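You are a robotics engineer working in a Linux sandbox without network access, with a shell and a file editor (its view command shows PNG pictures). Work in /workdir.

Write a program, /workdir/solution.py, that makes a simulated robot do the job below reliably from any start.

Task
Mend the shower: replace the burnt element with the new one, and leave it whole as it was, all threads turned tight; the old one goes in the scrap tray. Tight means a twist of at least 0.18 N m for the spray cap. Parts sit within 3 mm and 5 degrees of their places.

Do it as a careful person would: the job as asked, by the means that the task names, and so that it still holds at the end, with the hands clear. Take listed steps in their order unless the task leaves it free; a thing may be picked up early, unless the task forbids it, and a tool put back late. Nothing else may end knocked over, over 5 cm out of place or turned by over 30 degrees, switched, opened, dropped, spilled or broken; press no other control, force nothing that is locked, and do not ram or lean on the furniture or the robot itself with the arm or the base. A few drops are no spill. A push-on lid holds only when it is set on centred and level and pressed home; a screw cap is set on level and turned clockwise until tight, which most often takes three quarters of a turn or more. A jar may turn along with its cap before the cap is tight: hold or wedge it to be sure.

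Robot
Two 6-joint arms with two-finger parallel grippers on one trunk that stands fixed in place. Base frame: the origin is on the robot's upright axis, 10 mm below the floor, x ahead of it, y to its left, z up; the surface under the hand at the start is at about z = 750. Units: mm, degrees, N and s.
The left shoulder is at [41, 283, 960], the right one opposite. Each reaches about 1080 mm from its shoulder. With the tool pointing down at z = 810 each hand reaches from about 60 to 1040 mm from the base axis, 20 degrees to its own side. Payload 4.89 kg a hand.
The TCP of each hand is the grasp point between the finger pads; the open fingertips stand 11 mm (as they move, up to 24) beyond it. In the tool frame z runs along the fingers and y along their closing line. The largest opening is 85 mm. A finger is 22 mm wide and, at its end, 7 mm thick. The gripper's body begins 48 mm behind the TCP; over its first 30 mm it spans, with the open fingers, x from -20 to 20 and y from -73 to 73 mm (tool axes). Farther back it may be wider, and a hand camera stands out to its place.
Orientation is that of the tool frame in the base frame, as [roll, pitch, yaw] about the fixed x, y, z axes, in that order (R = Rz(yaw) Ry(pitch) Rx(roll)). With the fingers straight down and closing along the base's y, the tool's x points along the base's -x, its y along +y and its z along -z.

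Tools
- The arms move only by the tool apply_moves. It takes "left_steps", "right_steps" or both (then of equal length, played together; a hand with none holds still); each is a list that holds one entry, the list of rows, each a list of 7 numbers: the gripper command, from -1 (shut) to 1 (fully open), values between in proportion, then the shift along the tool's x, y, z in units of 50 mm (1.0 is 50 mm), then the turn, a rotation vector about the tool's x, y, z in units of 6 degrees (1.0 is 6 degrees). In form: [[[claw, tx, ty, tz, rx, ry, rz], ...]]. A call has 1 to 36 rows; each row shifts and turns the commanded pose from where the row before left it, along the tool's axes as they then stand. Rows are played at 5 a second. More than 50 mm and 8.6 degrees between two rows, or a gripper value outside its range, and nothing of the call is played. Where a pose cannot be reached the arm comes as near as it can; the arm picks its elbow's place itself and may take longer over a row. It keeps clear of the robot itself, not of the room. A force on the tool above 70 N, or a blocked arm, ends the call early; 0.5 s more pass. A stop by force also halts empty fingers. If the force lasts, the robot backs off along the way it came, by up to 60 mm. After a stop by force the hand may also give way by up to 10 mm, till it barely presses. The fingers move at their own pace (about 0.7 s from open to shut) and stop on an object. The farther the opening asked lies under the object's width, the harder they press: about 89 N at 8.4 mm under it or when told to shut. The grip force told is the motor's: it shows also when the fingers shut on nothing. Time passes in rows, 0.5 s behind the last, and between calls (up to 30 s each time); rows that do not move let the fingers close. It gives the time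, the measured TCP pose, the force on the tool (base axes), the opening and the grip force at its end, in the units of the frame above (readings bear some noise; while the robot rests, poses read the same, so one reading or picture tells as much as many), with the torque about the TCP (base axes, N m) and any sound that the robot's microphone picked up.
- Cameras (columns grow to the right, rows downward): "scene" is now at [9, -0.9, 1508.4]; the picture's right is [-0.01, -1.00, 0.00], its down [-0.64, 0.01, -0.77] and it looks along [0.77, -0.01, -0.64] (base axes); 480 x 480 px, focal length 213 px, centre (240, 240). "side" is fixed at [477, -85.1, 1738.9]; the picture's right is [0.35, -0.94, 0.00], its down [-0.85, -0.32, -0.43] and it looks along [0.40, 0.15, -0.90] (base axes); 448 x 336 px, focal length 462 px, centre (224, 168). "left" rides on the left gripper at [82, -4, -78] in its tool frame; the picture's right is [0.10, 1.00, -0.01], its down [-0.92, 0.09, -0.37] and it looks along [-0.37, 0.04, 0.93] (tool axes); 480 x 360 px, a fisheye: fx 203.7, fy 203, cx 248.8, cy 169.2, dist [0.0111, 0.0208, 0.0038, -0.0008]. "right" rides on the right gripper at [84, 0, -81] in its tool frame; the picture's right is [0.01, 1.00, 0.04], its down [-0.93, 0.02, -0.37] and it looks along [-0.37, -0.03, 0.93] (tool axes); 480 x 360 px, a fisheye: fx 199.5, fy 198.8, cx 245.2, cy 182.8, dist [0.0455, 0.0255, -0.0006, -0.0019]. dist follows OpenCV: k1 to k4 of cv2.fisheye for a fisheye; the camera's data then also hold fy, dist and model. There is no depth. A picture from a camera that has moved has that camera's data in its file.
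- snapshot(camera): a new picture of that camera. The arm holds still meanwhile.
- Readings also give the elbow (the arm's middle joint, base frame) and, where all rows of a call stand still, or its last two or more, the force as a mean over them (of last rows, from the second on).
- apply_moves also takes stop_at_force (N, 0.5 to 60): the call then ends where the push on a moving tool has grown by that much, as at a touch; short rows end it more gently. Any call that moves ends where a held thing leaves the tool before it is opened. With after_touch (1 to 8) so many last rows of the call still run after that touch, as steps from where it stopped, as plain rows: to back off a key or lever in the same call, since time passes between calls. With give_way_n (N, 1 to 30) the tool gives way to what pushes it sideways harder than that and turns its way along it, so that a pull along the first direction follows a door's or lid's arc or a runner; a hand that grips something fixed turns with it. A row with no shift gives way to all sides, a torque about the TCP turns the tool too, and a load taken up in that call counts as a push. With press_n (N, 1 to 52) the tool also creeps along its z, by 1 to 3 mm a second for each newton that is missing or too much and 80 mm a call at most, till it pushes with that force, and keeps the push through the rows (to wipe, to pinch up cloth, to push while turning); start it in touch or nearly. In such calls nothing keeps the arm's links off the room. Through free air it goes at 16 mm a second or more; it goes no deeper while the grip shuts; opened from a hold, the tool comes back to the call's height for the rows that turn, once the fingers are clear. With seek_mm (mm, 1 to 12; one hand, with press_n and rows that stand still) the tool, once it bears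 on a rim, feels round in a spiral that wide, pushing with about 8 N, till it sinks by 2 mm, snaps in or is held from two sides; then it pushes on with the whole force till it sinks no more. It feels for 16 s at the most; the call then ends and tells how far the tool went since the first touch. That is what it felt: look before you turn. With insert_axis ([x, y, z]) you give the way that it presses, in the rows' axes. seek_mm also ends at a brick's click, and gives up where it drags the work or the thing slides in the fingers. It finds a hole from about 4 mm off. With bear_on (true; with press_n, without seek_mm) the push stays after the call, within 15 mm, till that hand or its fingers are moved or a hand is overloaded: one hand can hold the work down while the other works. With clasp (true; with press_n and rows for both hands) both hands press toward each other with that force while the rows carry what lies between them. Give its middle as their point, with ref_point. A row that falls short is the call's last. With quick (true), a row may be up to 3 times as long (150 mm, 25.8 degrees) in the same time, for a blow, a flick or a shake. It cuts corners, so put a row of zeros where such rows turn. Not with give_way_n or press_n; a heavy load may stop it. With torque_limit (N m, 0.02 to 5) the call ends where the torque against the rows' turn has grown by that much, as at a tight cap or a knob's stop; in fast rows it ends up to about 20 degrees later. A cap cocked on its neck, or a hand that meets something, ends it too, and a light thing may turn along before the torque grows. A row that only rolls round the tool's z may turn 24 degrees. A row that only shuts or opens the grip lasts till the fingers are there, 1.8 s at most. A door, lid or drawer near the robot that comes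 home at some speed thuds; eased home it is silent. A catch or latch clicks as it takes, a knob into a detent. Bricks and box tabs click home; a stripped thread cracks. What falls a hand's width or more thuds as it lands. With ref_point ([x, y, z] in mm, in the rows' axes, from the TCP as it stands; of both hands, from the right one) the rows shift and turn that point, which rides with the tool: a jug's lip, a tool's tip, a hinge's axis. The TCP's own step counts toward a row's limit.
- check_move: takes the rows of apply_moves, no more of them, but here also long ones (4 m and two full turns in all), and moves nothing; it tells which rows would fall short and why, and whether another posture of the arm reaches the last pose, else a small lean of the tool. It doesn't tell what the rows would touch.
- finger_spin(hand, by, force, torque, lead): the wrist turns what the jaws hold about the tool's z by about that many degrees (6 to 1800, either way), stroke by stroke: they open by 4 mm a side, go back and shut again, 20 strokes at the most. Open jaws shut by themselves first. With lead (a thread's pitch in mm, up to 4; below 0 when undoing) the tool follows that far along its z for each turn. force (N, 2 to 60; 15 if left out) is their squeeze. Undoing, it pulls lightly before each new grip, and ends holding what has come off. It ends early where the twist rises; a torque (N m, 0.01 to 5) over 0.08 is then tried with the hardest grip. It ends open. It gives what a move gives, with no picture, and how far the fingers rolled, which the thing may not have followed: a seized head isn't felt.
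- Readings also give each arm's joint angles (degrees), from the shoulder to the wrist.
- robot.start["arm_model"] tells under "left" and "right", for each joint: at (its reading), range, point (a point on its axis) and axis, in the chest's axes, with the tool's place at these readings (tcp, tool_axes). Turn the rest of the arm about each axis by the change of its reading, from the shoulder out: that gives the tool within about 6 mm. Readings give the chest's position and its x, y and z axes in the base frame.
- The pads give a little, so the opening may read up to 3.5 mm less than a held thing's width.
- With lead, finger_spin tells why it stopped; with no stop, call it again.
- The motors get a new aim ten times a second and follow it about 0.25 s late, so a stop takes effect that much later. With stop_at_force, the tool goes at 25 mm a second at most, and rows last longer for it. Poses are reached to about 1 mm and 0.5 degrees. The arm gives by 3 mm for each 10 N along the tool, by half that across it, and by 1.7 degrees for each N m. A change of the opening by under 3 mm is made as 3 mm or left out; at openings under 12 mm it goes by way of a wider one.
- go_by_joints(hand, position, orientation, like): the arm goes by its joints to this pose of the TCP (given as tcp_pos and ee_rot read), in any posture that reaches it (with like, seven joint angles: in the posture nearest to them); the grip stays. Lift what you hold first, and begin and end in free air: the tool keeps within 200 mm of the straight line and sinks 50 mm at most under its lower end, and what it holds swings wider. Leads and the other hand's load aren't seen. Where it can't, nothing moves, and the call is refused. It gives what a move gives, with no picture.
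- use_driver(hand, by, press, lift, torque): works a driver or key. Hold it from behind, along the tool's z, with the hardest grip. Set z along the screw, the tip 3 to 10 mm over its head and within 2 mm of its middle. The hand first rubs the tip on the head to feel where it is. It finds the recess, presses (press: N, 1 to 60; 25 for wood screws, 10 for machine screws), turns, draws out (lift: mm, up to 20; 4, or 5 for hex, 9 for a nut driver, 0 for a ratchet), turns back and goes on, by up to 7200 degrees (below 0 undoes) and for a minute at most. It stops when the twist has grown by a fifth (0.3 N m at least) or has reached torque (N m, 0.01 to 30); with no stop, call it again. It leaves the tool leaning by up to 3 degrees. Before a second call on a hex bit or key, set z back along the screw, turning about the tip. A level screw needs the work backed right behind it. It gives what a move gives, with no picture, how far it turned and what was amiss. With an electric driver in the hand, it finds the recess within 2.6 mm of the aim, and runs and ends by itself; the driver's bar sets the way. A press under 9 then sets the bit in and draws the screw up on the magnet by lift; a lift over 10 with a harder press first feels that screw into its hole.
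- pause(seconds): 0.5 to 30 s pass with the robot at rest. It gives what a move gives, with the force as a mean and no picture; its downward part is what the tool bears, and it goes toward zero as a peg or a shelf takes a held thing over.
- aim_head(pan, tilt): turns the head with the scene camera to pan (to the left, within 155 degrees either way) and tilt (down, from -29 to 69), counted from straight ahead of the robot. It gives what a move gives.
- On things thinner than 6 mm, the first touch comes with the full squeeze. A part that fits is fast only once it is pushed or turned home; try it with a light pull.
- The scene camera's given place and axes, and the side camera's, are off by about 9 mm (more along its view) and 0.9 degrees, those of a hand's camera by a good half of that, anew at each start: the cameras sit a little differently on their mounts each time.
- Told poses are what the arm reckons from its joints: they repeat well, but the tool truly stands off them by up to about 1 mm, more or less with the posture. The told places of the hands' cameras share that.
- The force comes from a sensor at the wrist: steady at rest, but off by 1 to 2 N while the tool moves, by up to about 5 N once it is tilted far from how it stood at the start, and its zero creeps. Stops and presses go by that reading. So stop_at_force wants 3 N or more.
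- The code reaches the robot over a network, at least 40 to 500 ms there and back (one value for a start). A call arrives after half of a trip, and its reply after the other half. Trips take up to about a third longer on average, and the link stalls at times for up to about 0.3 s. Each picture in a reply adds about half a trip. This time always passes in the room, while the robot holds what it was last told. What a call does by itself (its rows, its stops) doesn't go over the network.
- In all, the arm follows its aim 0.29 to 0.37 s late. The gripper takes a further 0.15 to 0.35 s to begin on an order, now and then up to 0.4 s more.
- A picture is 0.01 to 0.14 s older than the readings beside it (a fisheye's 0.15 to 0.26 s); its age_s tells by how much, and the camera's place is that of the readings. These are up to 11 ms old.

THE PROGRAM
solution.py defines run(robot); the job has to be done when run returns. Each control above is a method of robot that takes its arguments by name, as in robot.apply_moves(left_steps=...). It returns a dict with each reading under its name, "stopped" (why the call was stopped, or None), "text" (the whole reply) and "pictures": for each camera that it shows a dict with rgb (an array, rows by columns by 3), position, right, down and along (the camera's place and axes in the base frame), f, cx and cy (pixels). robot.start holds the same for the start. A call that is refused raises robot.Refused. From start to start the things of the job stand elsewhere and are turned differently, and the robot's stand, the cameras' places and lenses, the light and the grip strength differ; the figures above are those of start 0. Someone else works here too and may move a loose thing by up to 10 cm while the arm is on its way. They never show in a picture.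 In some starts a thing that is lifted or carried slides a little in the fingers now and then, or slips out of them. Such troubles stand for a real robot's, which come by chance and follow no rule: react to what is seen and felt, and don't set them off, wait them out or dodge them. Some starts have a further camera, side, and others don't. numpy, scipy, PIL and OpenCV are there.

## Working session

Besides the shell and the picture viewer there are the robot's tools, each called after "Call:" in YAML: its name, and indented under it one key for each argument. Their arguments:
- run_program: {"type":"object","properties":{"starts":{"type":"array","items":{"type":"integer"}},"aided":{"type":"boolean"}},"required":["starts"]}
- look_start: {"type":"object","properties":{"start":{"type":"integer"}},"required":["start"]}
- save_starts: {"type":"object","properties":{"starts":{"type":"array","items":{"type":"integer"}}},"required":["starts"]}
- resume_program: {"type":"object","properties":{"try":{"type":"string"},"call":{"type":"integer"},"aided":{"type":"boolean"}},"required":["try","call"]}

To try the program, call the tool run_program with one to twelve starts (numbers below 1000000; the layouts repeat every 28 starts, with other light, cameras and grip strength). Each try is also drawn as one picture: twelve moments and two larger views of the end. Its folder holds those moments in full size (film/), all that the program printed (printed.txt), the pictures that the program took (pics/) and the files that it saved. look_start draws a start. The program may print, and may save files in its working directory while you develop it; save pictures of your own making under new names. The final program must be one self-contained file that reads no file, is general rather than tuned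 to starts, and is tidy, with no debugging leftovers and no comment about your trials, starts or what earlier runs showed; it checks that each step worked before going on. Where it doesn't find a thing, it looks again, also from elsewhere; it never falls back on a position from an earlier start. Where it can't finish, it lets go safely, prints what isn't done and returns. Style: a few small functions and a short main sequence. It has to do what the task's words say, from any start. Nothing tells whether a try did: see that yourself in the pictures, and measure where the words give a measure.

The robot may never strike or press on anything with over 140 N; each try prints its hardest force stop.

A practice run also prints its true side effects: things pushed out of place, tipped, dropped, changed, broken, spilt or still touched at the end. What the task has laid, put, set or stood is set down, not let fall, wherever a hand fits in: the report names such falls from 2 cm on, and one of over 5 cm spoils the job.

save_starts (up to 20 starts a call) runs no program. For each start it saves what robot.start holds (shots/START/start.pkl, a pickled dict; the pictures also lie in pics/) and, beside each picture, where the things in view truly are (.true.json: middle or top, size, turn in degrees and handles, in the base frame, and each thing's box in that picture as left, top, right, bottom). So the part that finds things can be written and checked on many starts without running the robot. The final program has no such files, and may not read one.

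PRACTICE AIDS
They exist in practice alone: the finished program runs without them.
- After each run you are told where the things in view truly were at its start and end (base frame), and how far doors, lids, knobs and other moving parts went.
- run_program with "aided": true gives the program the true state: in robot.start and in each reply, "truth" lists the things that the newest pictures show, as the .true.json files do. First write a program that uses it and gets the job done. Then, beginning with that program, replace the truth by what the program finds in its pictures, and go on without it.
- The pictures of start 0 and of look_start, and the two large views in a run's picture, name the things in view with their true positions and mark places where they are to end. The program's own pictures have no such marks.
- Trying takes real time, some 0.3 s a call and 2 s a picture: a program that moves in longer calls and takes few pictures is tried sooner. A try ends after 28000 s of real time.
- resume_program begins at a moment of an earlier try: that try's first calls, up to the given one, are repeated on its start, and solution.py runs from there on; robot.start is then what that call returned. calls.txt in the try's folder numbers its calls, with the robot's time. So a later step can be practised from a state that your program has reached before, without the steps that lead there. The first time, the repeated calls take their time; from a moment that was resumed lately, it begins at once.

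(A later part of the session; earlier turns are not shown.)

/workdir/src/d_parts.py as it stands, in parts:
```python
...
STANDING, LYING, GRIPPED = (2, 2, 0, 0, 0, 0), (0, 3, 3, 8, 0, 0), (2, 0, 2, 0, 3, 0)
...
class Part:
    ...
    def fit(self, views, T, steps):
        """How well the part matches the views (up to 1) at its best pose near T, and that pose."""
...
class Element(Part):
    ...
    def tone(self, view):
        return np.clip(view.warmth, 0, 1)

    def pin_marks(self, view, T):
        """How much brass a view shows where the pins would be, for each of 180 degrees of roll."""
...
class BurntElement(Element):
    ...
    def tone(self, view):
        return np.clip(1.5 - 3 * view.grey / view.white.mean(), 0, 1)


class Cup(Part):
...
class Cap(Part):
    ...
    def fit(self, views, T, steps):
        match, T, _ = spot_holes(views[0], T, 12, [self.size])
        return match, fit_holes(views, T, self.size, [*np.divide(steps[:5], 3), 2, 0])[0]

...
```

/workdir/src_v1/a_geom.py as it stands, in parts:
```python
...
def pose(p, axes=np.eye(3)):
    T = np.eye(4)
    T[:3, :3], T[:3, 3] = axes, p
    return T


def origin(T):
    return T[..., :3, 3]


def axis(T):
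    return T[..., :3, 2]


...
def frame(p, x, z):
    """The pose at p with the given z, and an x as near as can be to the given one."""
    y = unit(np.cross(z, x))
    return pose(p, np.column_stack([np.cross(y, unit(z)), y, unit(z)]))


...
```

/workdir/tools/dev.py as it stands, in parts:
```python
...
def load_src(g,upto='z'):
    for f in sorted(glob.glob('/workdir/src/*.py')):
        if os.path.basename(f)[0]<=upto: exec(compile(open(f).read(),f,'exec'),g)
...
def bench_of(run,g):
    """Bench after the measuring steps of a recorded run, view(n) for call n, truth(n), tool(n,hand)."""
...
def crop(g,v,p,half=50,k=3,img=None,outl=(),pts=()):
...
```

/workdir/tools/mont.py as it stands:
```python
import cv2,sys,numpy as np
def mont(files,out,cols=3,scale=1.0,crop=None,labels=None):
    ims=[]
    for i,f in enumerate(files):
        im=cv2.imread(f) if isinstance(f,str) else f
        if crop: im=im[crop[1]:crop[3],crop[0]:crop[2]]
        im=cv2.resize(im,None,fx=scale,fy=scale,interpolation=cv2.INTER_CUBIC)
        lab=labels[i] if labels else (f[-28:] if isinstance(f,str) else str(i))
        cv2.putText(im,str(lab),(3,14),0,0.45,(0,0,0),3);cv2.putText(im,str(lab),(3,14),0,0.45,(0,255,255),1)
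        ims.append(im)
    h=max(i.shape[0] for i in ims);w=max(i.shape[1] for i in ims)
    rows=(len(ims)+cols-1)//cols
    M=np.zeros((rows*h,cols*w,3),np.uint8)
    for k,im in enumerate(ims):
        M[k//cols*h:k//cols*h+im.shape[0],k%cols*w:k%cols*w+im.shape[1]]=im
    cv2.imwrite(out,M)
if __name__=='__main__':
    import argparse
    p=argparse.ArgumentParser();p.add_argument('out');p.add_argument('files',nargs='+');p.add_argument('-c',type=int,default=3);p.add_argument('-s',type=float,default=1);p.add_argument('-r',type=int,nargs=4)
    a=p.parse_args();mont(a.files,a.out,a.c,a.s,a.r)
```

```bash
cd /workdir
cat > tools/lg.sh <<'E'
#!/bin/bash
# compact log: lg.sh run from to
awk -v a=${2:-0} -v b=${3:-9999} '{ if ($1 ~ /^[0-9]+$/) n=$1+0; if (n>=a && n<=b) print }' /workdir/runs/$1/log.txt | grep -v -E '(travel|move|draw_back/move) [LR] 3 ' | sed -E 's/the force on the tool changed by as much as was asked[^[]*/force /; s/\((left|right) hand\)://; s/stop_at_force/saf/; s/ +/ /g; s/\[ /[/g' | cut -c1-${4:-210}
E
chmod +x tools/lg.sh; tools/lg.sh 016_start11 48 330 | grep -v -E 'SNAP|rest/travel|look_around/travel|regrip/'
```

```text
 > table_height 730.5
 > fit_holes [849.7 70. 856.3] ax[0. 0. -90.] size 0.922
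 > fit new element 0.78 mid [819.1 -179.9 742.5] ax[75.3 -14.7 0. ] d [0. 0.8 0.8] [0.3 0. 0. ]
 > fit new element 0.72 mid [812.4 -178.3 742.5] ax[-75.1 14.9 0. ] d [0. -0.9 6. ] [0.1 0. 0. ]
 > fit new element 0.23 mid [830.1 -183.6 756.8] ax[0. 0. -90.] d [-11.6 -4.6 -0. ] [0. 0. 0.]
 > find new element 0.78 mid [819.1 -179.9 742.5] ax[75.3 -14.7 0. ]
 > fit_holes [849.7 70. 856.4] ax[0. 0. -90.] size 0.922
 > fit spray cap 1.22 mid [849.7 70. 827.3] ax[0. 0. -90.] d [0. 0. -0.] [0. 0. 26.]
 > height_in_shower spray cap 0.037062327067019396
55 t109 attempt/remove_cap/unscrew/reach_in/travel L 10 [850.2 69.9 894.5] [179.9 0.2 59.9] F [0. 0. 1.] Tz 0.03 w 79.2 g 0.0 
57 t114 attempt/remove_cap/unscrew/reach_in/take/feel L 15 {'saf': 5} [850.1 70.1 839.6] [-179.9 0. 60.2] F [0.2 0.1 -0.1] Tz 0.02 w 79.2 g 0.0 
60 t119 attempt/remove_cap/unscrew/reach_in/take/grasp/jaws L 3 [849.7 70.2 841.1] [-179.9 0. 59.7] F [1.9 -0.4 1.8] Tz 0.01 w 50.7 g 23.7 
61 t127 attempt/remove_cap/unscrew/twist L 35 [849.6 69.9 842.8] [-179.8 0. -60.5] F [0.5 0.6 -2.2] Tz -0.02 w 50.7 g 23.8 
62 t128 attempt/remove_cap/unscrew/holds_fast/feel L 9 {'saf': 5} [849.7 69.9 842.8] [-179.9 0. -60.5] F [-0.3 1.1 -1.4] Tz -0.01 w 50.7 g 24.2 STOP row 5 force 
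67 t149 attempt/remove_cap/unscrew/twist L 35 [849.6 70.2 843.9] [-179.9 0.2 -60.2] F [0.2 0.5 -3.2] Tz -0.01 w 50.7 g 24.3 
68 t150 attempt/remove_cap/unscrew/holds_fast/feel L 9 {'saf': 5} [849.6 70.2 843.9] [-179.9 0.2 -60.3] F [-0.2 0.3 -2.6] Tz -0.01 w 50.7 g 24.2 STOP row 5 force 
73 t170 attempt/remove_cap/unscrew/twist L 35 [849.8 69.3 847.4] [179.9 0. -60. ] F [0.3 -0.7 0.6] Tz 0.02 w 50.7 g 24.0 
74 t172 attempt/remove_cap/unscrew/holds_fast/feel L 9 {'saf': 5} [849.6 69.2 854.3] [179.9 0. -60. ] F [-0.4 -0.1 0. ] Tz 0.01 w 50.7 g 23.9 
75 t176 attempt/remove_cap/unscrew/lift_out/feel L 16 {'saf': 10} [849.8 69.1 899.4] [179.9 0. -60. ] F [0.3 -0.3 0.3] Tz 0.01 w 50.7 g 23.8 
76 t181 attempt/remove_cap/park/set_down/bring/travel L 21 [629.6 280.3 813.3] [-179.8 -0.2 179.9] F [0. -0.5 -0.1] Tz 0.03 w 50.7 g 24.1 
 > fit_holes [630.4 279.2 828.3] ax[-0.1 -0.2 -89.8] size 0.922
 > fit spray cap 1.18 mid [630.4 279.1 799.3] ax[-0.1 -0.2 -89.8] d [-0.8 -0.2 0.3] [0. -0. 25.9]
 > inspect False [-0.7 0. -15.4] ax[-0.1 0. 89.9]
79 t186 attempt/remove_cap/park/set_down/lower/feel L 10 {'saf': 4.0} [629.8 280.6 779. ] [179.6 0.2 179.9] F [0.6 -0.4 0.5] Tz 0.04 w 50.7 g 24.2 
80 t188 attempt/remove_cap/park/set_down/lower/feel L 16 {'saf': 4.0} [629.9 280.6 773.7] [179.8 -0.1 -179.6] F [-0.3 0. 1.2] Tz 0.04 w 50.7 g 23.8 STOP row 8 force 
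81 t190 attempt/remove_cap/park/set_down/let_go/release/jaws L 3 [629.9 280.6 773.7] [179.8 -0.1 -179.6] F [0. -0.2 0.5] Tz 0.03 w 65.1 g 0.0 
82 t191 attempt/remove_cap/park/set_down/let_go/draw_back/move L 4 [629.9 280.6 823.7] [179.8 -0.1 -179.6] F [1.3 -0.2 -0.2] Tz -0.01 w 65.1 g 0.0 
 > fit heating cup 0.76 mid [849.7 70. 824.7] ax[0. 0. -90.] d [0. 0. -0.7] [0. 0. 0.]
 > height_in_shower heating cup 0.71875
88 t207 attempt/remove_cup/reach_in/travel L 16 [849.4 69.9 888.2] [-180. 0.1 -179.9] F [0.3 0.3 1.1] Tz 0.03 w 63.3 g 0.1 
89 t211 attempt/remove_cup/reach_in/take/feel L 14 {'saf': 5} [849.2 70.2 837.6] [-180. 0.1 -179.9] F [0.8 -0.6 0.4] Tz 0.01 w 63.3 g 0.2 
92 t216 attempt/remove_cup/reach_in/take/grasp/jaws L 3 [849.3 70.1 838.1] [-179.9 -0.2 -179.8] F [0.4 -0.8 0.5] Tz 0.03 w 35.1 g 20.7 
93 t221 attempt/remove_cup/lift_out/feel L 18 {'saf': 25} [849.1 70. 887. ] [-179.9 -0.2 -179.7] F [0. 0. 0.] Tz 0.02 w 35.1 g 21.9 
94 t224 attempt/remove_cup/park/set_down/bring/travel L 15 [630.6 130.7 809.2] [179.7 -0.1 179.7] F [0.9 0.2 0.2] Tz 0.02 w 35.1 g 21.3 
 > fit heating cup 0.78 mid [628.5 130.4 794.7] ax[4.5 -0.2 -85.5] d [1.5 0. 0.9] [0. -4.3 -0. ]
 > inspect True [3. 0. -10.9] ax[-4.5 0. 85.5]
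99 t231 attempt/remove_cup/park/set_down/lower/feel L 10 {'saf': 4.0} [632.8 130.3 775. ] [180. -4.3 179.9] F [0. -0.2 0.8] Tz 0.0 w 35.1 g 21.2 
100 t234 attempt/remove_cup/park/set_down/lower/feel L 16 {'saf': 4.0} [632.7 130. 772.1] [180. -4. 179.9] F [0.7 -0.4 1. ] Tz 0.01 w 35.1 g 20.8 STOP row 7 force 
101 t235 attempt/remove_cup/park/set_down/let_go/release/jaws L 3 [632.8 130.1 772.1] [-179.9 -4.5 179.9] F [0.4 -0.6 0.4] Tz 0.02 w 49.2 g 0.0 
102 t237 attempt/remove_cup/park/set_down/let_go/draw_back/move L 4 [636.3 130.7 821.5] [-179.9 -4.4 179.9] F [0.5 0.1 -0.5] Tz 0.01 w 49.2 g 0.0 
109 t254 attempt/pull_burnt/reach_in/travel L 16 [849.6 70. 881.8] [179.8 0.2 179.6] F [0.2 -0.1 0.5] Tz 0.01 w 49.2 g 0.0 
111 t258 attempt/pull_burnt/reach_in/take/feel L 8 {'saf': 5} [849.5 70. 853.9] [-179.7 0.2 -179.9] F [0.4 -0.5 1.1] Tz 0.03 w 49.2 g 0.1 
114 t263 attempt/pull_burnt/reach_in/take/grasp/jaws L 3 [849.4 69.9 853.3] [179.8 0.2 -179.8] F [-0.1 1.1 -0.2] Tz 0.06 w 21.3 g 37.0 
115 t267 attempt/pull_burnt/lift_out/feel L 16 {'saf': 60} [849.7 70.2 898.5] [179.8 0.2 -179.9] F [0.6 -0.2 -0.1] Tz 0.01 w 21.3 g 36.5 ['heard: pop']
116 t270 attempt/scrap_burnt/look_at/travel L 14 [909.8 360.4 904.3] [179.9 0.1 -179.9] F [0.1 -0.2 0. ] Tz 0.0 w 21.3 g 37.0 
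119 t278 attempt/scrap_burnt/set_down/bring/travel L 25 [819. 352.5 821.6] [-179.6 -44.8 19.8] F [2.1 1.3 0.6] Tz -0.02 w 21.3 g 36.5 
 > inspect False [-0.3 0. 9.9] ax[0.2 0. 89.8]
121 t282 attempt/scrap_burnt/set_down/lower/feel L 10 {'saf': 4.0} [819.6 352.7 787.7] [179.7 -44.7 20.3] F [2.4 0.9 0.1] Tz 0.04 w 21.3 g 37.0 
122 t284 attempt/scrap_burnt/set_down/lower/feel L 17 {'saf': 4.0} [820. 352.6 781.7] [179.7 -45. 20.3] F [2.2 0.6 0.7] Tz 0.05 w 21.3 g 37.1 STOP row 10 force 
123 t286 attempt/scrap_burnt/set_down/let_go/release/jaws L 3 [820. 352.6 781.8] [179.7 -45. 20.3] F [2.3 0.9 -0.1] Tz 0.03 w 38.1 g 0.0 
124 t288 attempt/scrap_burnt/set_down/let_go/draw_back/move L 4 [786.6 340.8 817.2] [179.6 -45. 20.3] F [3. 2.1 -1.1] Tz -0.07 w 38.1 g 0.1 
125 t290 attempt/scrap_burnt/look_at/travel L 10 [779.6 324.8 875.3] [-179.5 -0.1 30. ] F [0.1 -0.2 0.2] Tz -0.01 w 38.1 g 0.1 
 > fit_socket 0.920 [849.8 69.9 798.7] ax[0. 0. -90.] hd 94 guess [849.7 70. 798.6] ax[-0. -0. -90.]
139 t325 attempt/fit_element/fetch/locate/look_at/travel R 23 [854.1 -119.3 863.4] [179.9 0. -120.1] F [0.4 -0.3 0.8] Tz 0.0 w 85.2 g 0.0 
 > fit new element 0.74 mid [818.1 -179.9 743. ] ax[74.8 -15.2 0. ] d [0. -0.2 0.4] [-0.2 0. 0. ]
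 > fit new element 0.56 mid [810.4 -177.9 743. ] ax[-74.7 15.3 0. ] d [0. 0.1 7.5] [-0.3 0. 0. ]
 > fit new element 0.53 mid [826.6 -184.9 757.3] ax[0. 0. -90.] d [-9. -5. -0.] [0. 0. 0.]
 > find new element 0.74 mid [818.1 -179.9 743. ] ax[74.8 -15.2 0. ]
142 t331 attempt/fit_element/fetch/pick/travel R 14 [815.5 -178. 812.1] [-179.1 3.8 165. ] F [0.1 -0.8 0.7] Tz 0.0 w 39.9 g 0.0 
 > fit new element 0.84 mid [818. -178.3 743. ] ax[74.5 -15.5 0. ] d [0. -1.5 -0.4] [-0.3 0. 0. ]
 > fit new element 0.85 mid [817.9 -178.2 743. ] ax[74.5 -15.5 0. ] d [0. -0.1 -0.2] [-0.1 0. 0. ]
150 t341 attempt/fit_element/fetch/pick/take/feel R 10 {'saf': 5} [818.5 -176.9 758. ] [-178.7 4. 164.5] F [0.2 -0.6 1. ] Tz -0.01 w 39.9 g 0.0 
153 t346 attempt/fit_element/fetch/pick/take/grasp/jaws R 3 [817.9 -177.6 757.8] [-179.1 3.8 165. ] F [0.5 -0.5 0.5] Tz -0.01 w 20.1 g 36.8 
154 t347 attempt/fit_element/fetch/pick/draw_back/move R 4 [814.5 -176. 807.8] [-179.1 3.8 165. ] F [0.5 -0.5 0.3] Tz -0.01 w 20.1 g 36.5 
 > meeting_place [620. 0. 871.]
156 t354 attempt/fit_element/fetch/hand_over/bring/travel R 22 [621. -9.2 881.6] [179.6 -41.2 90.2] F [0. 0.3 2. ] Tz 0.02 w 20.1 g 36.5 
 > fit new element 0.66 mid [620.1 0.4 872.5] ax[-0.2 -43.8 -46.2] d [-0.9 0. -1.5] [0. 1.3 0. ]
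 > inspect True [28.4 0. 11.5] ax[-84.9 0. 5.1]
161 t363 attempt/fit_element/fetch/hand_over/travel L 18 [620. 77.1 944.8] [-135.2 -0.2 -179.6] F [2. 0.6 1.3] Tz -0.22 w 42.0 g 0.0 
164 t369 attempt/fit_element/fetch/hand_over/take/feel L 19 {'saf': 5} [620.6 26.7 898.2] [-134.8 -0.1 179.9] F [1.7 0.8 1.4] Tz -0.2 w 42.0 g 0.1 
167 t374 attempt/fit_element/fetch/hand_over/take/grasp/jaws L 3 [619.9 27.6 897.4] [-135.5 0.2 179.9] F [1.6 3.2 0.7] Tz -0.16 w 21.6 g 36.9 
168 t376 attempt/fit_element/fetch/hand_over/release/jaws R 3 [619.5 -9.6 881. ] [180. -40. 89.9] F [0.4 0.4 1.8] Tz 0.07 w 38.4 g 0.0 
169 t377 attempt/fit_element/fetch/hand_over/draw_back/move R 5 [619.5 -61.2 942.5] [180. -40. 89.9] F [0.3 0.8 1.7] Tz 0.02 w 38.7 g 0.0 
 > meeting_place [620. 0. 871.]
 > fit new element 0.66 mid [621.9 -3.5 866.8] ax[-1.7 -44.6 -45.4] d [-2. -0. 6.9] [-0. 1.7 -0. ]
 > inspect True [-2.7 0. 17.4] ax[1.8 0. 88.2]
171 t382 attempt/fit_element/measure_pins/travel L 16 [619.9 50.3 904.3] [179.8 -57.4 -89.8] F [2.8 1.7 1.7] Tz -0.37 w 21.6 g 36.7 
173 t390 attempt/fit_element/measure_pins/travel R 27 [620. -67.7 914.7] [-179.7 56.8 -89.8] F [0.5 0.1 2.1] Tz 0.1 w 85.2 g 0.0 
175 t393 attempt/fit_element/measure_pins/move R 4 [619.6 -25.5 888.4] [179.9 57.1 -89.9] F [0.5 0.2 2.2] Tz 0.1 w 85.2 g 0.0 
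178 t396 attempt/fit_element/measure_pins/draw_back/move R 4 [620.6 -70. 915.6] [179.9 57.1 -90. ] F [0.1 0.5 1.7] Tz 0.04 w 85.2 g 0.0 
 > fit new element 0.70 mid [620.1 13.1 880.4] ax[-0. -58.6 -31.4] d [3.5 -0.2 -0. ] [0. 0. 0.]
180 t403 attempt/fit_element/measure_pins/travel L 27 [620. 50.5 903.8] [179.7 57. 89.7] F [2.5 2.5 0.5] Tz -0.32 w 21.6 g 36.8 
181 t405 attempt/fit_element/measure_pins/travel R 5 [619.1 -66.9 914.4] [179.9 57.1 -90. ] F [0.4 0.2 1.9] Tz 0.07 w 85.2 g 0.0 
183 t408 attempt/fit_element/measure_pins/move R 4 [620.2 -26.9 887.6] [179.6 57. -90.6] F [0.1 0. 2. ] Tz 0.06 w 85.2 g 0.1 
186 t411 attempt/fit_element/measure_pins/draw_back/move R 4 [620.1 -68.9 916.4] [-179.4 57.1 -89.4] F [0.4 0.3 1.3] Tz 0.08 w 85.2 g 0.0 
 > fit new element 0.71 mid [617.2 13.4 881.2] ax[0.1 -55.2 -34.8] d [0.4 -2.9 0. ] [0. 0. 0.]
 > measure_pins [-0.8 -1.6 17.4] ax[1.8 0. 88.2] roll 87
190 t423 attempt/fit_element/bring/travel L 18 [848.6 72.1 899.5] [179.8 1.9 -178.9] F [-0.2 0.3 0. ] Tz 0.01 w 21.3 g 36.7 
 > fit new element 0.75 mid [852. 70.5 853.1] ax[-4.7 0.1 -85.3] d [-2.3 0. 1.8] [0. 4.8 -0. ]
 > inspect True [-5.2 0. 19.4] ax[6.6 0. 83.4]
195 t429 attempt/fit_element/lower/feel L 7 {'saf': 4.0} [842.6 70.4 876.2] [179.7 6.8 -178.9] F [-0.1 -0.5 -1.1] Tz 0.04 w 21.3 g 36.8 
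196 t432 attempt/fit_element/lower/feel L 16 {'saf': 4.0} [842.8 70.5 864.2] [179.7 6.8 -178.9] F [-0.2 -0.2 1.1] Tz 0.03 w 21.3 g 36.8 STOP row 14 force 
197 t435 attempt/fit_element L 10 {'press_n': 30} [845.3 70.8 864. ] [-179.9 7.1 -179. ] F [-2.2 3.2 28.7] Tz 0.01 w 21.3 g 36.9 
198 t438 attempt/fit_element L 10 {'press_n': 52} [855.1 71.4 854.8] [-179.5 9. -178.7] F [11.9 4.7 49.8] Tz 0.04 w 20.7 g 37.0 
199 t440 attempt/fit_element L 5 {'press_n': 1} [846.3 70.6 855.8] [-180. 7.4 -178.9] F [6.1 1. 5.6] Tz 0.03 w 20.7 g 36.7 
200 t442 attempt/fit_element/holds_fast/feel L 9 {'saf': 5} [844.2 70.3 858.7] [-179.9 6.6 -178.9] F [0.8 0. 0.1] Tz 0.02 w 20.7 g 36.3 
201 t447 attempt/fit_element/lift_out/feel L 18 {'saf': 30} [843.2 70.4 907.1] [-179.9 6.6 -178.9] F [0.6 1. 0.2] Tz -0.01 w 20.7 g 36.6 
TROUBLE attempt/fit_element the new element did not go home
 > meeting_place [620. 0. 871.]
 > fit new element 0.67 mid [847.5 70.4 873.3] ax[-6.9 -0.2 -83.1] d [3.1 0. -11.2] [0. 6.9 0. ]
 > inspect True [-6.5 0. 8.5] ax[13.5 0. 76.5]
203 t452 attempt/fit_element/measure_pins/travel L 18 [620.2 42.7 897.7] [-179.5 -57. -90.5] F [2.1 1.4 0.4] Tz -0.29 w 20.7 g 37.2 
205 t457 attempt/fit_element/measure_pins/travel R 18 [619.8 -66.9 914.3] [-179.9 57.1 -90. ] F [0. -0.2 2.2] Tz 0.03 w 85.2 g 0.2 
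206 t459 attempt/fit_element/measure_pins/move R 4 [620. -26.9 888. ] [179.8 57. -90.1] F [0.1 -0.3 2.1] Tz 0.06 w 85.2 g 0.0 
209 t462 attempt/fit_element/measure_pins/draw_back/move R 4 [619.7 -68.8 915.6] [179.8 57. -90.1] F [0.5 0.2 2.2] Tz 0.08 w 85.2 g 0.1 
 > fit new element 0.75 mid [618.7 13. 881.8] ax[-0.2 -70.6 -19.4] d [2.3 1.1 0. ] [0. 0. 0.]
211 t470 attempt/fit_element/measure_pins/travel L 27 [619.7 41.9 897.9] [-180. 56.9 90.2] F [2.6 1.5 0.7] Tz -0.33 w 20.7 g 36.9 
213 t473 attempt/fit_element/measure_pins/travel R 5 [620.5 -67.7 914.7] [179.8 57. -90.1] F [0. 0. 2.1] Tz 0.04 w 85.2 g 0.1 
215 t476 attempt/fit_element/measure_pins/move R 4 [620.1 -26.6 887.6] [179.7 56.9 -90.6] F [0.2 -0.2 2.3] Tz 0.06 w 85.2 g 0.0 
218 t479 attempt/fit_element/measure_pins/draw_back/move R 4 [620.4 -68.6 916.2] [179.7 56.9 -90.1] F [0.3 0.3 2. ] Tz 0.06 w 85.2 g 0.1 
 > fit new element 0.77 mid [618.8 14.8 879.6] ax[0.1 -43.4 -46.6] d [1.5 -1.6 0. ] [0. 0. 0.]
 > measure_pins [-4.7 -0.3 8.1] ax[13.5 0. 76.5] roll 98
222 t490 attempt/fit_element/bring/travel L 18 [842.9 68.3 888.1] [-179.7 13.6 -168.2] F [0.2 0.9 0.3] Tz 0.0 w 20.7 g 36.6 
 > fit new element 0.68 mid [851.4 69.6 856.4] ax[1.6 0.7 -88.2] d [-0.8 -0. -1. ] [-0. -1.5 -0. ]
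 > inspect False [-4.7 -0.3 8.1] ax[13.5 0. 76.5]
225 t494 attempt/fit_element/lower/feel L 8 {'saf': 4.0} [842.9 69. 865.1] [-179.8 13.4 -168. ] F [-0.6 0. 0.1] Tz 0.02 w 20.7 g 36.9 
226 t498 attempt/fit_element/lower/feel L 16 {'saf': 4.0} [843.7 68.7 849. ] [-179.9 13. -168. ] F [0.6 0.1 0.5] Tz 0.04 w 20.7 g 36.8 STOP row 16 force 
227 t501 attempt/fit_element L 10 {'press_n': 30} [846.1 68.9 848.4] [-179.8 13.2 -167.9] F [-9.2 0.9 27.8] Tz 0.09 w 20.7 g 37.1 
228 t503 attempt/fit_element L 10 {'press_n': 52} [846.5 69.2 846.4] [180. 13.9 -168. ] F [-22.9 6.5 48.4] Tz 0.03 w 20.7 g 37.0 ['heard: snap']
229 t505 attempt/fit_element L 5 {'press_n': 1} [846.5 69.4 846.4] [-179.8 13.9 -167.9] F [6.4 0.7 2.8] Tz 0.01 w 20.7 g 36.7 
230 t507 attempt/fit_element/holds_fast/feel L 9 {'saf': 5} [845.8 69.2 846.5] [-179.8 14. -168. ] F [2.2 1. -0.3] Tz -0.02 w 20.7 g 37.2 STOP row 5 force 
231 t509 attempt/fit_element/let_go/release/jaws L 3 [844.9 69.2 846.4] [-179.9 13. -168. ] F [0.9 0.3 -0.1] Tz 0.02 w 37.5 g 0.2 
232 t510 attempt/fit_element/let_go/draw_back/move L 4 [833.9 67.3 895.4] [-179.9 13. -168. ] F [0.2 0.4 -0.5] Tz -0.01 w 37.5 g 0.0 
 > fit new element 0.80 mid [849.8 69.9 816.5] ax[0. 0. -90.] d [0. 0. 0.7] [0. 0. 0.]
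 > height_in_shower new element -0.71875
239 t527 attempt/fit_cup/fetch/locate/look_at/travel L 12 [630.3 60.9 877.4] [-180. 0. 90.1] F [-0.4 0.1 0.7] Tz 0.02 w 85.2 g 0.1 
 > fit heating cup 0.45 mid [633.2 126.3 748.5] ax[-30.9 59.1 0. ] d [0. 5.5 -2.2] [30.9 0. 0. ]
 > fit heating cup 0.45 mid [629.1 123.3 748.5] ax[39.5 -50.5 0. ] d [0. -1.4 5.2] [39.5 0. 0. ]
 > fit heating cup 0.86 mid [629.4 129.5 756.3] ax[0. 0. -90.] d [-1.7 1. 0. ] [0. 0. 0.]
 > find heating cup 0.86 mid [629.4 129.5 756.3] ax[0. 0. -90.]
242 t533 attempt/fit_cup/fetch/pick/travel L 16 [630.2 129.9 824.7] [-179.8 0.1 179.7] F [-0.4 -0.5 0.8] Tz 0.02 w 71.1 g 0.1 
 > fit heating cup 0.90 mid [629.4 129.7 756.3] ax[0. 0. -90.] d [0. 0.3 0. ] [0. 0. 0.]
 > fit heating cup 0.89 mid [629.2 129.7 756.3] ax[0. 0. -90.] d [0.2 -0. 0. ] [0. 0. 0.]
250 t543 attempt/fit_cup/fetch/pick/take/feel L 10 {'saf': 5} [629. 129.8 769.7] [179.8 0.1 -179.9] F [0. 0.1 0.3] Tz 0.03 w 71.1 g 0.1 
252 t546 attempt/fit_cup/fetch/pick/take/grasp/jaws L 3 [629.1 129.8 769.8] [179.8 0.1 179.6] F [0.6 0.4 -0.1] Tz 0.04 w 35.1 g 20.5 
253 t548 attempt/fit_cup/fetch/pick/draw_back/move L 4 [629.3 130. 820.2] [180. -0.1 179.5] F [-0.4 0. -0.8] Tz 0.02 w 35.1 g 20.5 
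255 t553 attempt/fit_cup/bring/travel L 16 [849.5 71. 899.3] [179.9 0.4 -179.9] F [-0.3 -0.2 0.7] Tz 0.03 w 34.8 g 20.0 
 > fit heating cup 0.80 mid [849.8 69.8 884.4] ax[6.2 0.1 -83.8] d [-0. 0. 0.5] [0. -6.5 -0. ]
 > inspect True [2.7 0. -11.3] ax[-6.4 0. 83.6]
260 t560 attempt/fit_cup/lower/feel L 12 {'saf': 4.0} [851. 70.5 855.7] [-179.8 -6.6 180. ] F [0.2 -0.2 -0.2] Tz 0.02 w 34.8 g 20.0 
261 t563 attempt/fit_cup/lower/feel L 21 {'saf': 4.0} [851. 70.3 847.3] [179.6 -6.7 -179.9] F [0. 0. 0.9] Tz 0.04 w 34.8 g 20.1 STOP row 11 force 
262 t568 attempt/fit_cup L 10 {'press_n': 8, 'seek_mm': 4} [852.4 71. 838.3] [-179.8 -5.6 -180. ] F [0.6 -0.1 1.4] Tz 0.04 w 34.8 g 20.2 STOP row 10 it sank and bears again, or is held from two sides; the comma
263 t570 attempt/fit_cup/let_go/release/jaws L 3 [852.5 71. 838.4] [-179.8 -5.6 -180. ] F [0.3 0.1 1.1] Tz 0.04 w 49.2 g 0.0 
264 t571 attempt/fit_cup/let_go/draw_back/move L 4 [857.1 71.2 888.2] [-179.8 -5.6 -180. ] F [0.1 -0.2 -0.2] Tz 0.02 w 49.2 g 0.2 
 > fit heating cup 0.73 mid [849.8 69.9 825.1] ax[0. 0. -90.] d [0. 0. -1.] [0. 0. 0.]
 > height_in_shower heating cup 1.0
271 t588 attempt/fit_cap/fetch/locate/look_at/travel L 13 [630.4 211.1 881.3] [-179.8 -0.4 90. ] F [-0.2 -0.2 0.1] Tz 0.04 w 85.2 g 0.0 
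 > find spray cap 1.18 mid [630.6 279.7 760. ] ax[0. 0. -90.]
274 t594 attempt/fit_cap/fetch/pick/travel L 16 [631. 279.8 828.7] [-179.9 0. 179.9] F [-0.4 -0.6 -0.2] Tz 0.01 w 85.2 g 0.1 
 > fit_holes [630.7 280.3 789.1] ax[0. 0. -90.] size 0.922
 > fit spray cap 1.26 mid [630.7 280.3 760. ] ax[0. 0. -90.] d [0.1 0.6 0. ] [0. 0. 1.4]
 > fit_holes [630.7 280.4 789.1] ax[0. 0. -90.] size 0.922
 > fit spray cap 1.36 mid [630.7 280.4 760. ] ax[0. 0. -90.] d [0. 0.1 0. ] [0. 0. 0.2]
282 t604 attempt/fit_cap/fetch/pick/take/feel L 10 {'saf': 5} [630. 281.3 772.8] [179.8 0. 179.7] F [0.4 -0.5 0. ] Tz 0.02 w 85.2 g 0.1 
285 t608 attempt/fit_cap/fetch/pick/take/grasp/jaws L 3 [630.9 280.1 773.1] [180. 0. 179.9] F [0.5 -0.4 0.5] Tz 0.02 w 50.7 g 24.5 
286 t610 attempt/fit_cap/fetch/pick/draw_back/move L 4 [630.3 280.1 823.6] [180. 0. 179.9] F [0.1 0.2 -0.8] Tz 0.01 w 50.7 g 24.4 
288 t617 attempt/fit_cap/bring/travel L 23 [849.8 70.4 907.9] [179.8 0.2 -59.9] F [0. 0.1 0.7] Tz 0.02 w 50.4 g 23.3 
 > fit_holes [850.8 69.1 924.3] ax[0.3 -0.4 -89.5] size 0.922
 > fit spray cap 1.07 mid [851. 69. 895.3] ax[0.3 -0.4 -89.5] d [1.8 -0.2 0.6] [-0.1 0.5 21.2]
 > inspect True [1.7 0. -15.4] ax[0.5 0. 89.5]
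293 t624 attempt/fit_cap/lower/feel L 14 {'saf': 4.0} [848.1 71.3 859.1] [179.9 0.7 -59.9] F [0.1 -1. 0.6] Tz 0.01 w 50.4 g 23.5 
294 t627 attempt/fit_cap/lower/feel L 17 {'saf': 4.0} [847.8 71.4 852. ] [180. 0.6 -59.9] F [-0.7 0.2 1.4] Tz 0.01 w 50.4 g 23.1 STOP row 10 force 
295 t635 attempt/fit_cap/twist L 35 {'press_n': 5, 'torque_limit': 0.3} [849. 69. 845.1] [-179.8 0.2 60.2] F [-1.7 3.4 6.2] Tz 0.06 w 50.4 g 23.1 
300 t655 attempt/fit_cap/twist L 35 {'press_n': 5, 'torque_limit': 0.3} [850. 70.6 842.9] [179.8 -0.3 60.4] F [-1.7 1.4 3.4] Tz 0.04 w 50.4 g 21.6 
305 t675 attempt/fit_cap/twist L 35 {'press_n': 5, 'torque_limit': 0.3} [849.3 69.6 841. ] [180. 0.1 60.2] F [-2.2 2.6 3.6] Tz 0.14 w 50.4 g 21.4 
310 t690 attempt/fit_cap/twist L 35 {'press_n': 5, 'torque_limit': 0.3} [849.8 70.1 840.6] [-180. -0.4 -81.4] F [-0.1 0.5 0.2] Tz -0.2 w 50.4 g 20.2 STOP row 4 the torque grew by the amount asked; the commanded
315 t700 attempt/fit_cap/tighten/twist L 3 [849.9 70. 840.3] [179.6 0.1 179.6] F [0.8 -0.4 -0.6] Tz 0.21 w 50.7 g 23.9 
316 t701 attempt/fit_cap/tighten/twist L 3 [849.9 70. 840.3] [179.6 0.1 178.9] F [0.1 -0.2 -0.3] Tz 0.22 w 50.7 g 24.0 
317 t702 attempt/fit_cap/tighten/twist L 3 [849.9 70. 840.3] [179.6 0.1 177.8] F [-0.2 -0.4 -0.1] Tz 0.33 w 50.7 g 23.8 
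318 t704 attempt/fit_cap/tighten/twist L 3 [849.8 70. 840.3] [179.6 0.1 177.8] F [-0.5 -0.3 0.1] Tz 0.53 w 50.7 g 23.8 
319 t706 attempt/fit_cap/let_go/release/jaws L 3 [849.8 70. 840.3] [179.6 0.1 176.8] F [-0.2 -0.2 -1. ] Tz 0.02 w 64.8 g 0.1 
320 t707 attempt/fit_cap/let_go/draw_back/move L 4 [849.5 70. 890.1] [179.6 0.2 176.8] F [-0.2 -0.6 -0.2] Tz 0.02 w 64.8 g 0.0 
 > fit_holes [849.8 69.9 856.4] ax[0. 0. -90.] size 0.922
 > fit spray cap 1.23 mid [849.8 69.9 827.3] ax[0. 0. -90.] d [0. 0. 0.1] [0. 0. 14.2]
 > height_in_shower spray cap -0.06627260843913518
```

View /workdir/runs/016_start11/film.png

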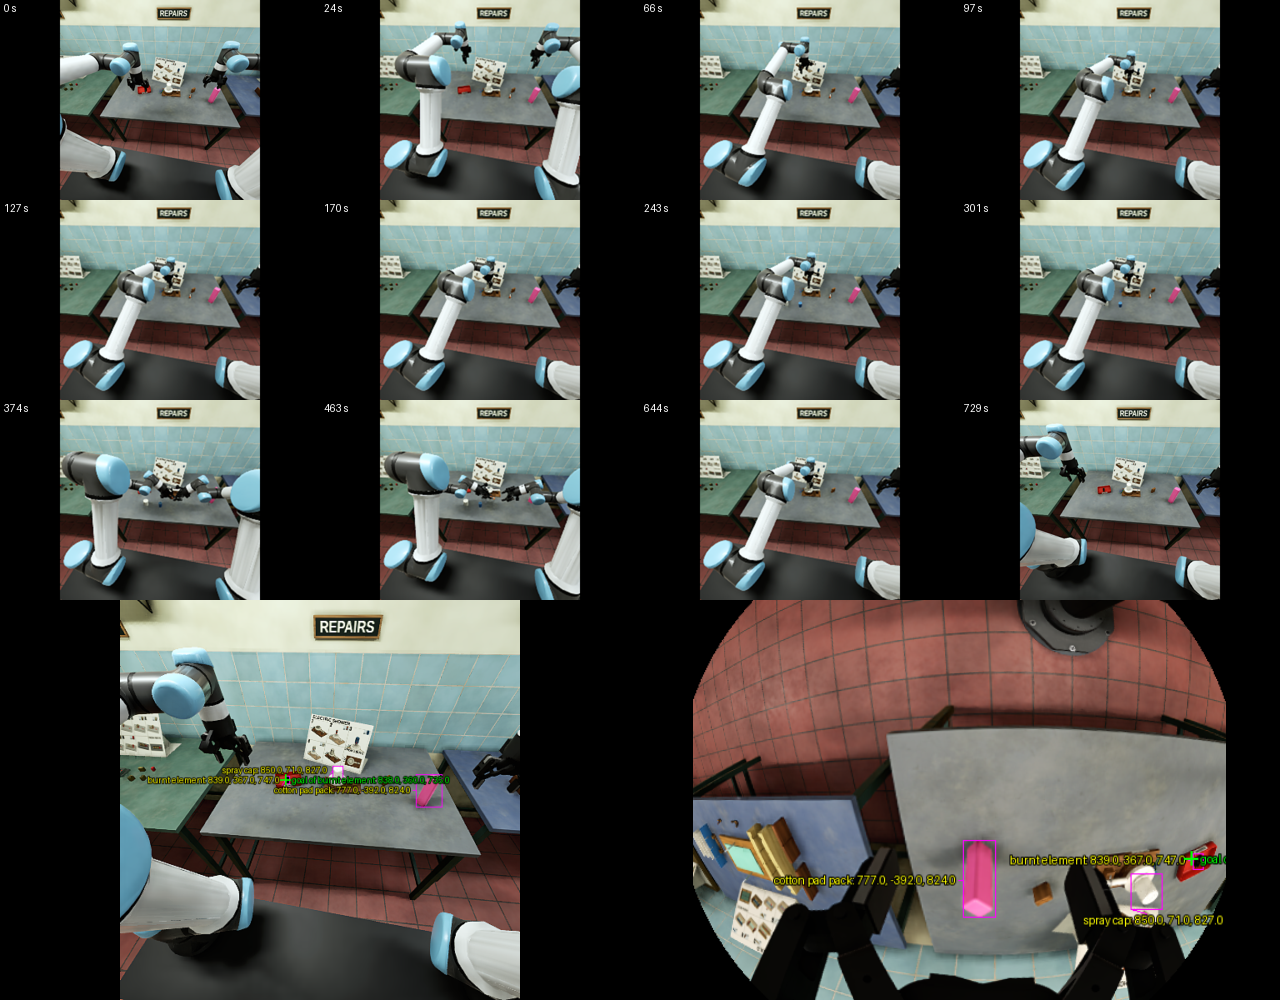

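```bash
cd /workdir && grep SNAP runs/016_start11/log.txt | awk '$1>140 && $1<240' | sed -E 's/attempt\/fit_element\///; s/(heating c|spray cap|burnt ele)[^;]*;?//g' ; cat >> tools/dev.py <<'E'
def snaps(run,word):
    return [int(l.split()[0]) for l in open(f'/workdir/runs/{run}/log.txt') if ' SNAP ' in l and all(w in l.split()[1] for w in word.split())]
E
cat > exp/d5.py <<'E'
import sys; sys.path.insert(0,'tools')
from dev import *
g=globals(); load_src(g); run='016_start11'
b,view,truth,tool=bench_of(run,g); ims=[]; el=Element(b.size); L=[]
for n in snaps(run,'fit_element'):
    if n<155 or n>230: continue
    v=view(n); Tl=tool(n,'left' if n>165 else 'right'); t=truth(n).get('new element'); c=np.array(t['centre'])
    print(n,v.cam,'truth mid in tool',origin(inv(Tl)@pose(c)),t['tilt'],'tool tilt',np.degrees(np.arccos(-axis(Tl)[2])).round(1))
    T=pose(c,Tl[:3,:3])@inv(el.to_middle); o=[(el,T)] if 165<n<200 else []
    ims+=[crop(g,v,c,50,3,outl=o),crop(g,v,c,50,3,el.tone(v))]; L+=[n,n]
mont(ims,'v/a.png',6,1,None,L)
E
python3 exp/d5.py
```

```text
141 fetch/locate/look_at SNAP right  new eleme [818, -179, 743] y-117 t92; 
144 fetch/pick SNAP right  new eleme [818, -179, 743] y-117 t92; 
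147 fetch/pick SNAP right  new eleme [818, -179, 743] y-117 t92; 
158 fetch/hand_over/bring/inspect SNAP right  new eleme [620, 0, 870] y-104 t47;  
163 fetch/hand_over SNAP left  new eleme [619, 0, 869] y-105 t48;  
170 measure_pins/inspect SNAP left  new eleme [619, -1, 871] y-105 t48;  
177 measure_pins SNAP right  new eleme [621, 17, 882] y-2 t57;  
185 measure_pins SNAP right  new eleme [618, 18, 882] y172 t57;  
192 bring/inspect SNAP left  new eleme [849, 72, 859] y-98 t1;  
202 measure_pins/inspect SNAP left  new eleme [845, 71, 876] y-99 t4;  
208 measure_pins SNAP right  new eleme [619, 15, 883] y-3 t68;  
217 measure_pins SNAP right  new eleme [620, 17, 881] y173 t46;  
224 bring/inspect SNAP left  new eleme [850, 70, 857] y-88 t3;  
236 check_seated/height_in_shower/look_around SNAP left  new eleme [850, 71, 816] y-88 t0;  
238 check_seated/height_in_shower/look_around SNAP left  new eleme [850, 71, 816] y-88 t0;  
158 right truth mid in tool [ 0.28 -0.07 15.5 ] 47 tool tilt 41.1
163 left truth mid in tool [ 0.19 -0.62 15.67] 48 tool tilt 39.9
170 left truth mid in tool [ 0.99 -1.2  38.95] 48 tool tilt 44.6
177 right truth mid in tool [ 0.66 -1.13 39.36] 57 tool tilt 56.8
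185 right truth mid in tool [ 0.58 -2.03 39.13] 57 tool tilt 57.0
192 left truth mid in tool [ 0.61 -0.05 39.5 ] 1 tool tilt 1.9
202 left truth mid in tool [ 1.78  0.62 31.1 ] 4 tool tilt 6.6
208 right truth mid in tool [ 1.7   0.58 31.18] 68 tool tilt 57.1
217 right truth mid in tool [ 1.12 -0.39 31.05] 46 tool tilt 56.9
224 left truth mid in tool [ 1.54  0.46 31.95] 3 tool tilt 13.7
```

View /workdir/v/a.png

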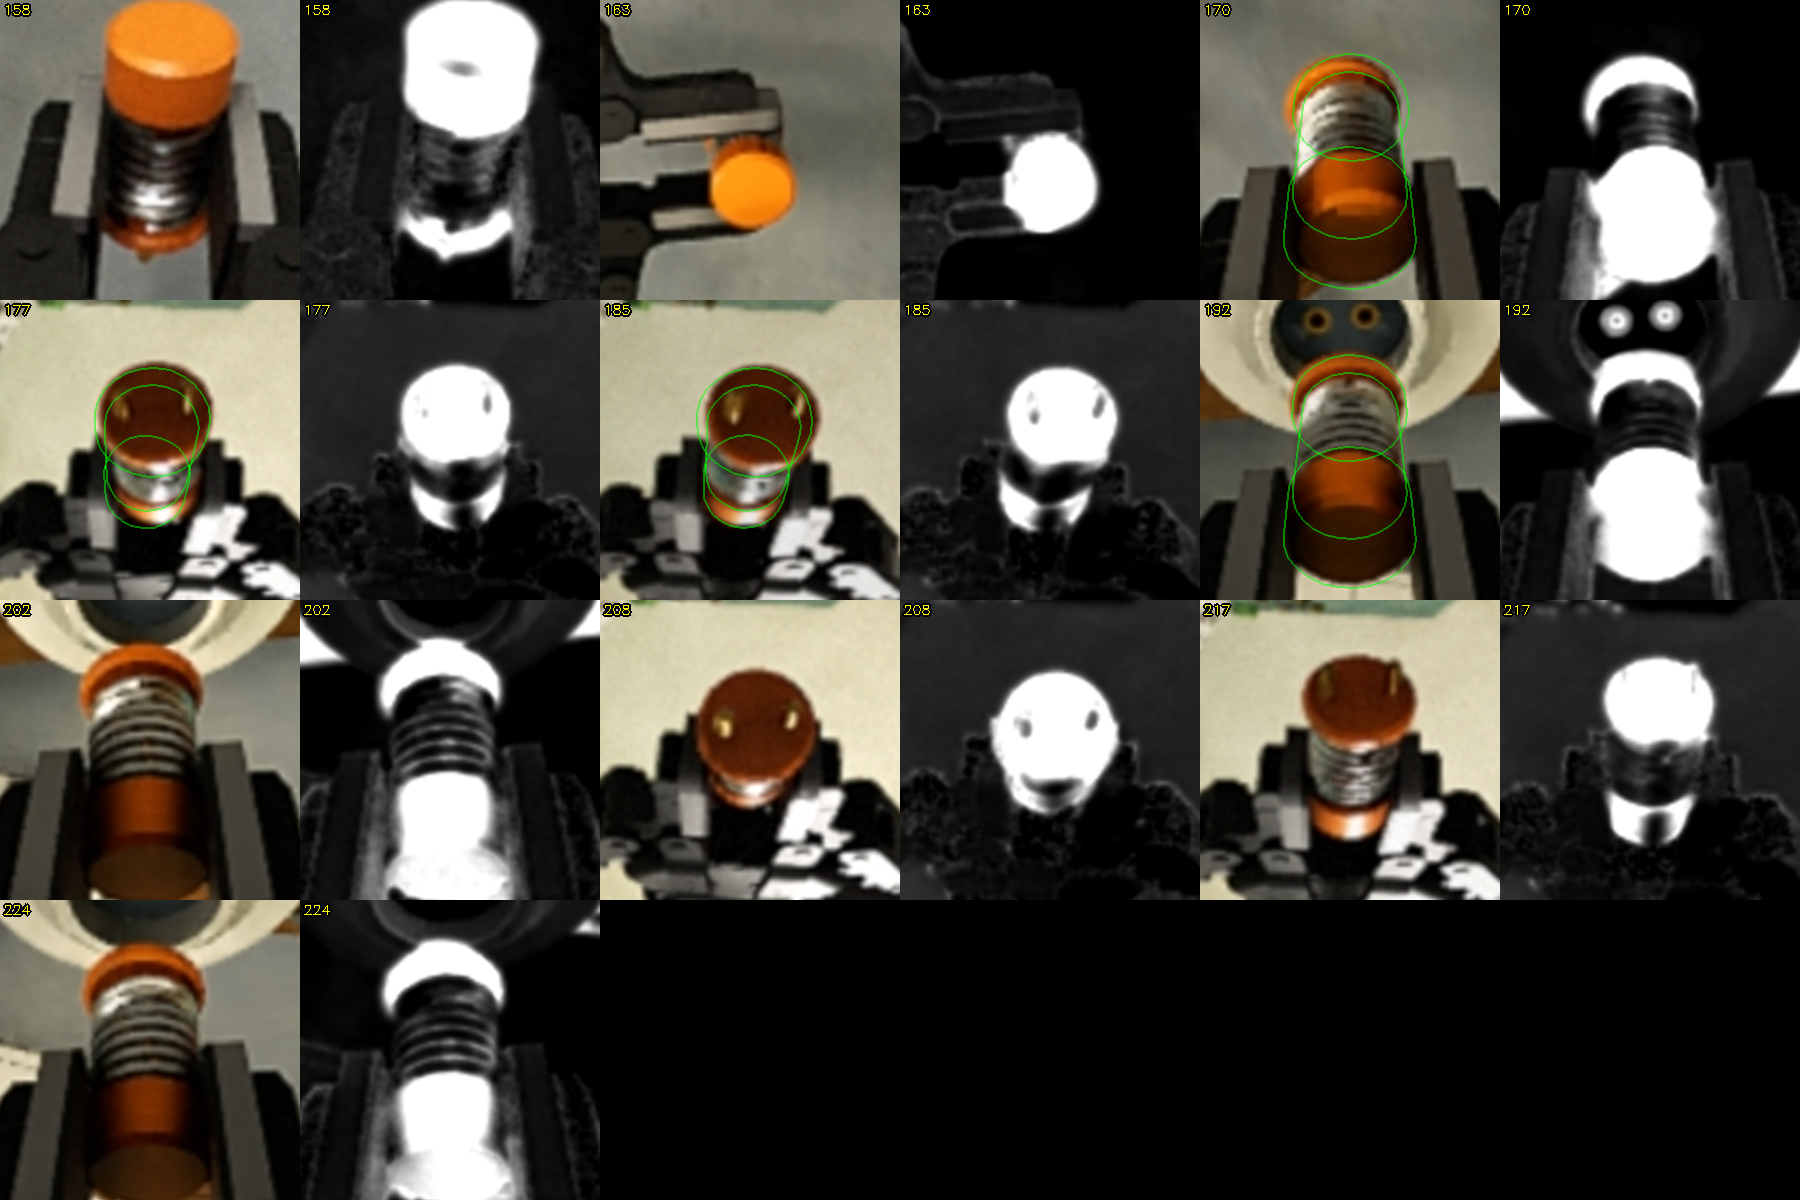

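```bash
cd /workdir && cat > exp/d6.py <<'E'
import sys; sys.path.insert(0,'tools')
from dev import *
g=globals(); load_src(g); run='016_start11'
b,view,truth,tool=bench_of(run,g); ims=[]; el=Element(b.size); cap=Cap(b.size); cup=Cup(b.size); L=[]
sh=lambda T:'%s tilt %s'%(origin(T).round(1),np.degrees(axis(T)[:2]).round(1))
for n in snaps(run,'inspect'):
    Tl=tool(n,'left'); v=view(n)
    for p in (cap,cup):
        t=truth(n).get(p.name)
        if t and norm(t['centre']-origin(Tl))<60:
            H=pose(-p.depth*Z); print(n,p.name,'truth',origin(inv(Tl)@pose(t['centre'])),t['tilt'],[sh(inv(Tl)@p.fit([v],Tl@H,st)[1]@p.to_middle) for st in (GRIPPED,(2,2,0,0,3,0),(2,2,0,0,0,0))])
            ims.append(crop(g,v,origin(Tl),100,2,outl=[(p,Tl@H)]))
for tone in (.35,.15):
  el.pieces[1,3]=tone
  for ns,own,z in (((177,185),(170,192),10.5),((208,217),(202,224),10.5)):
    Hs=[]
    for n in ns:
        Tl=tool(n,'left'); m,T=el.fit([view(n)],Tl@pose(z*Z),(2,2,0,4,4,0)); Hs.append(inv(Tl)@T@el.to_middle); k=el.pin_marks(view(n),T); print(n,'%.2f'%m,sh(Hs[-1]),k.argmax(),k.max().round(3),np.sort(k)[140].round(3))
    H=frame(origin(sum(Hs))/2,X,axis(sum(Hs))); print('  mean',sh(H))
    for n in own:
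        Tl=tool(n,'left')
        for st in ((0,0,2,0,0,0),(2,2,0,3,3,0)):
            m,T=el.fit([view(n)],Tl@H@inv(el.to_middle),st); print('  own',n,'%.2f'%m,sh(inv(Tl)@T@el.to_middle))
mont(ims,'v/a.png',4,1)
E
python3 exp/d6.py
```

```text
Traceback (most recent call last):
  File "/workdir/exp/d6.py", line 4, in <module>
    b,view,truth,tool=bench_of(run,g); ims=[]; el=Element(b.size); cap=Cap(b.size); cup=Cup(b.size); L=[]
                      ~~~~~~~~^^^^^^^
  File "/workdir/tools/dev.py", line 51, in bench_of
    if os.path.exists(f): m,w,b.table,b.size,b.seat=pickle.load(open(f,'rb'))
                                                    ~~~~~~~~~~~^^^^^^^^^^^^^^
TypeError: Replay.__getattr__.<locals>.f() takes 0 positional arguments but 1 was given
```

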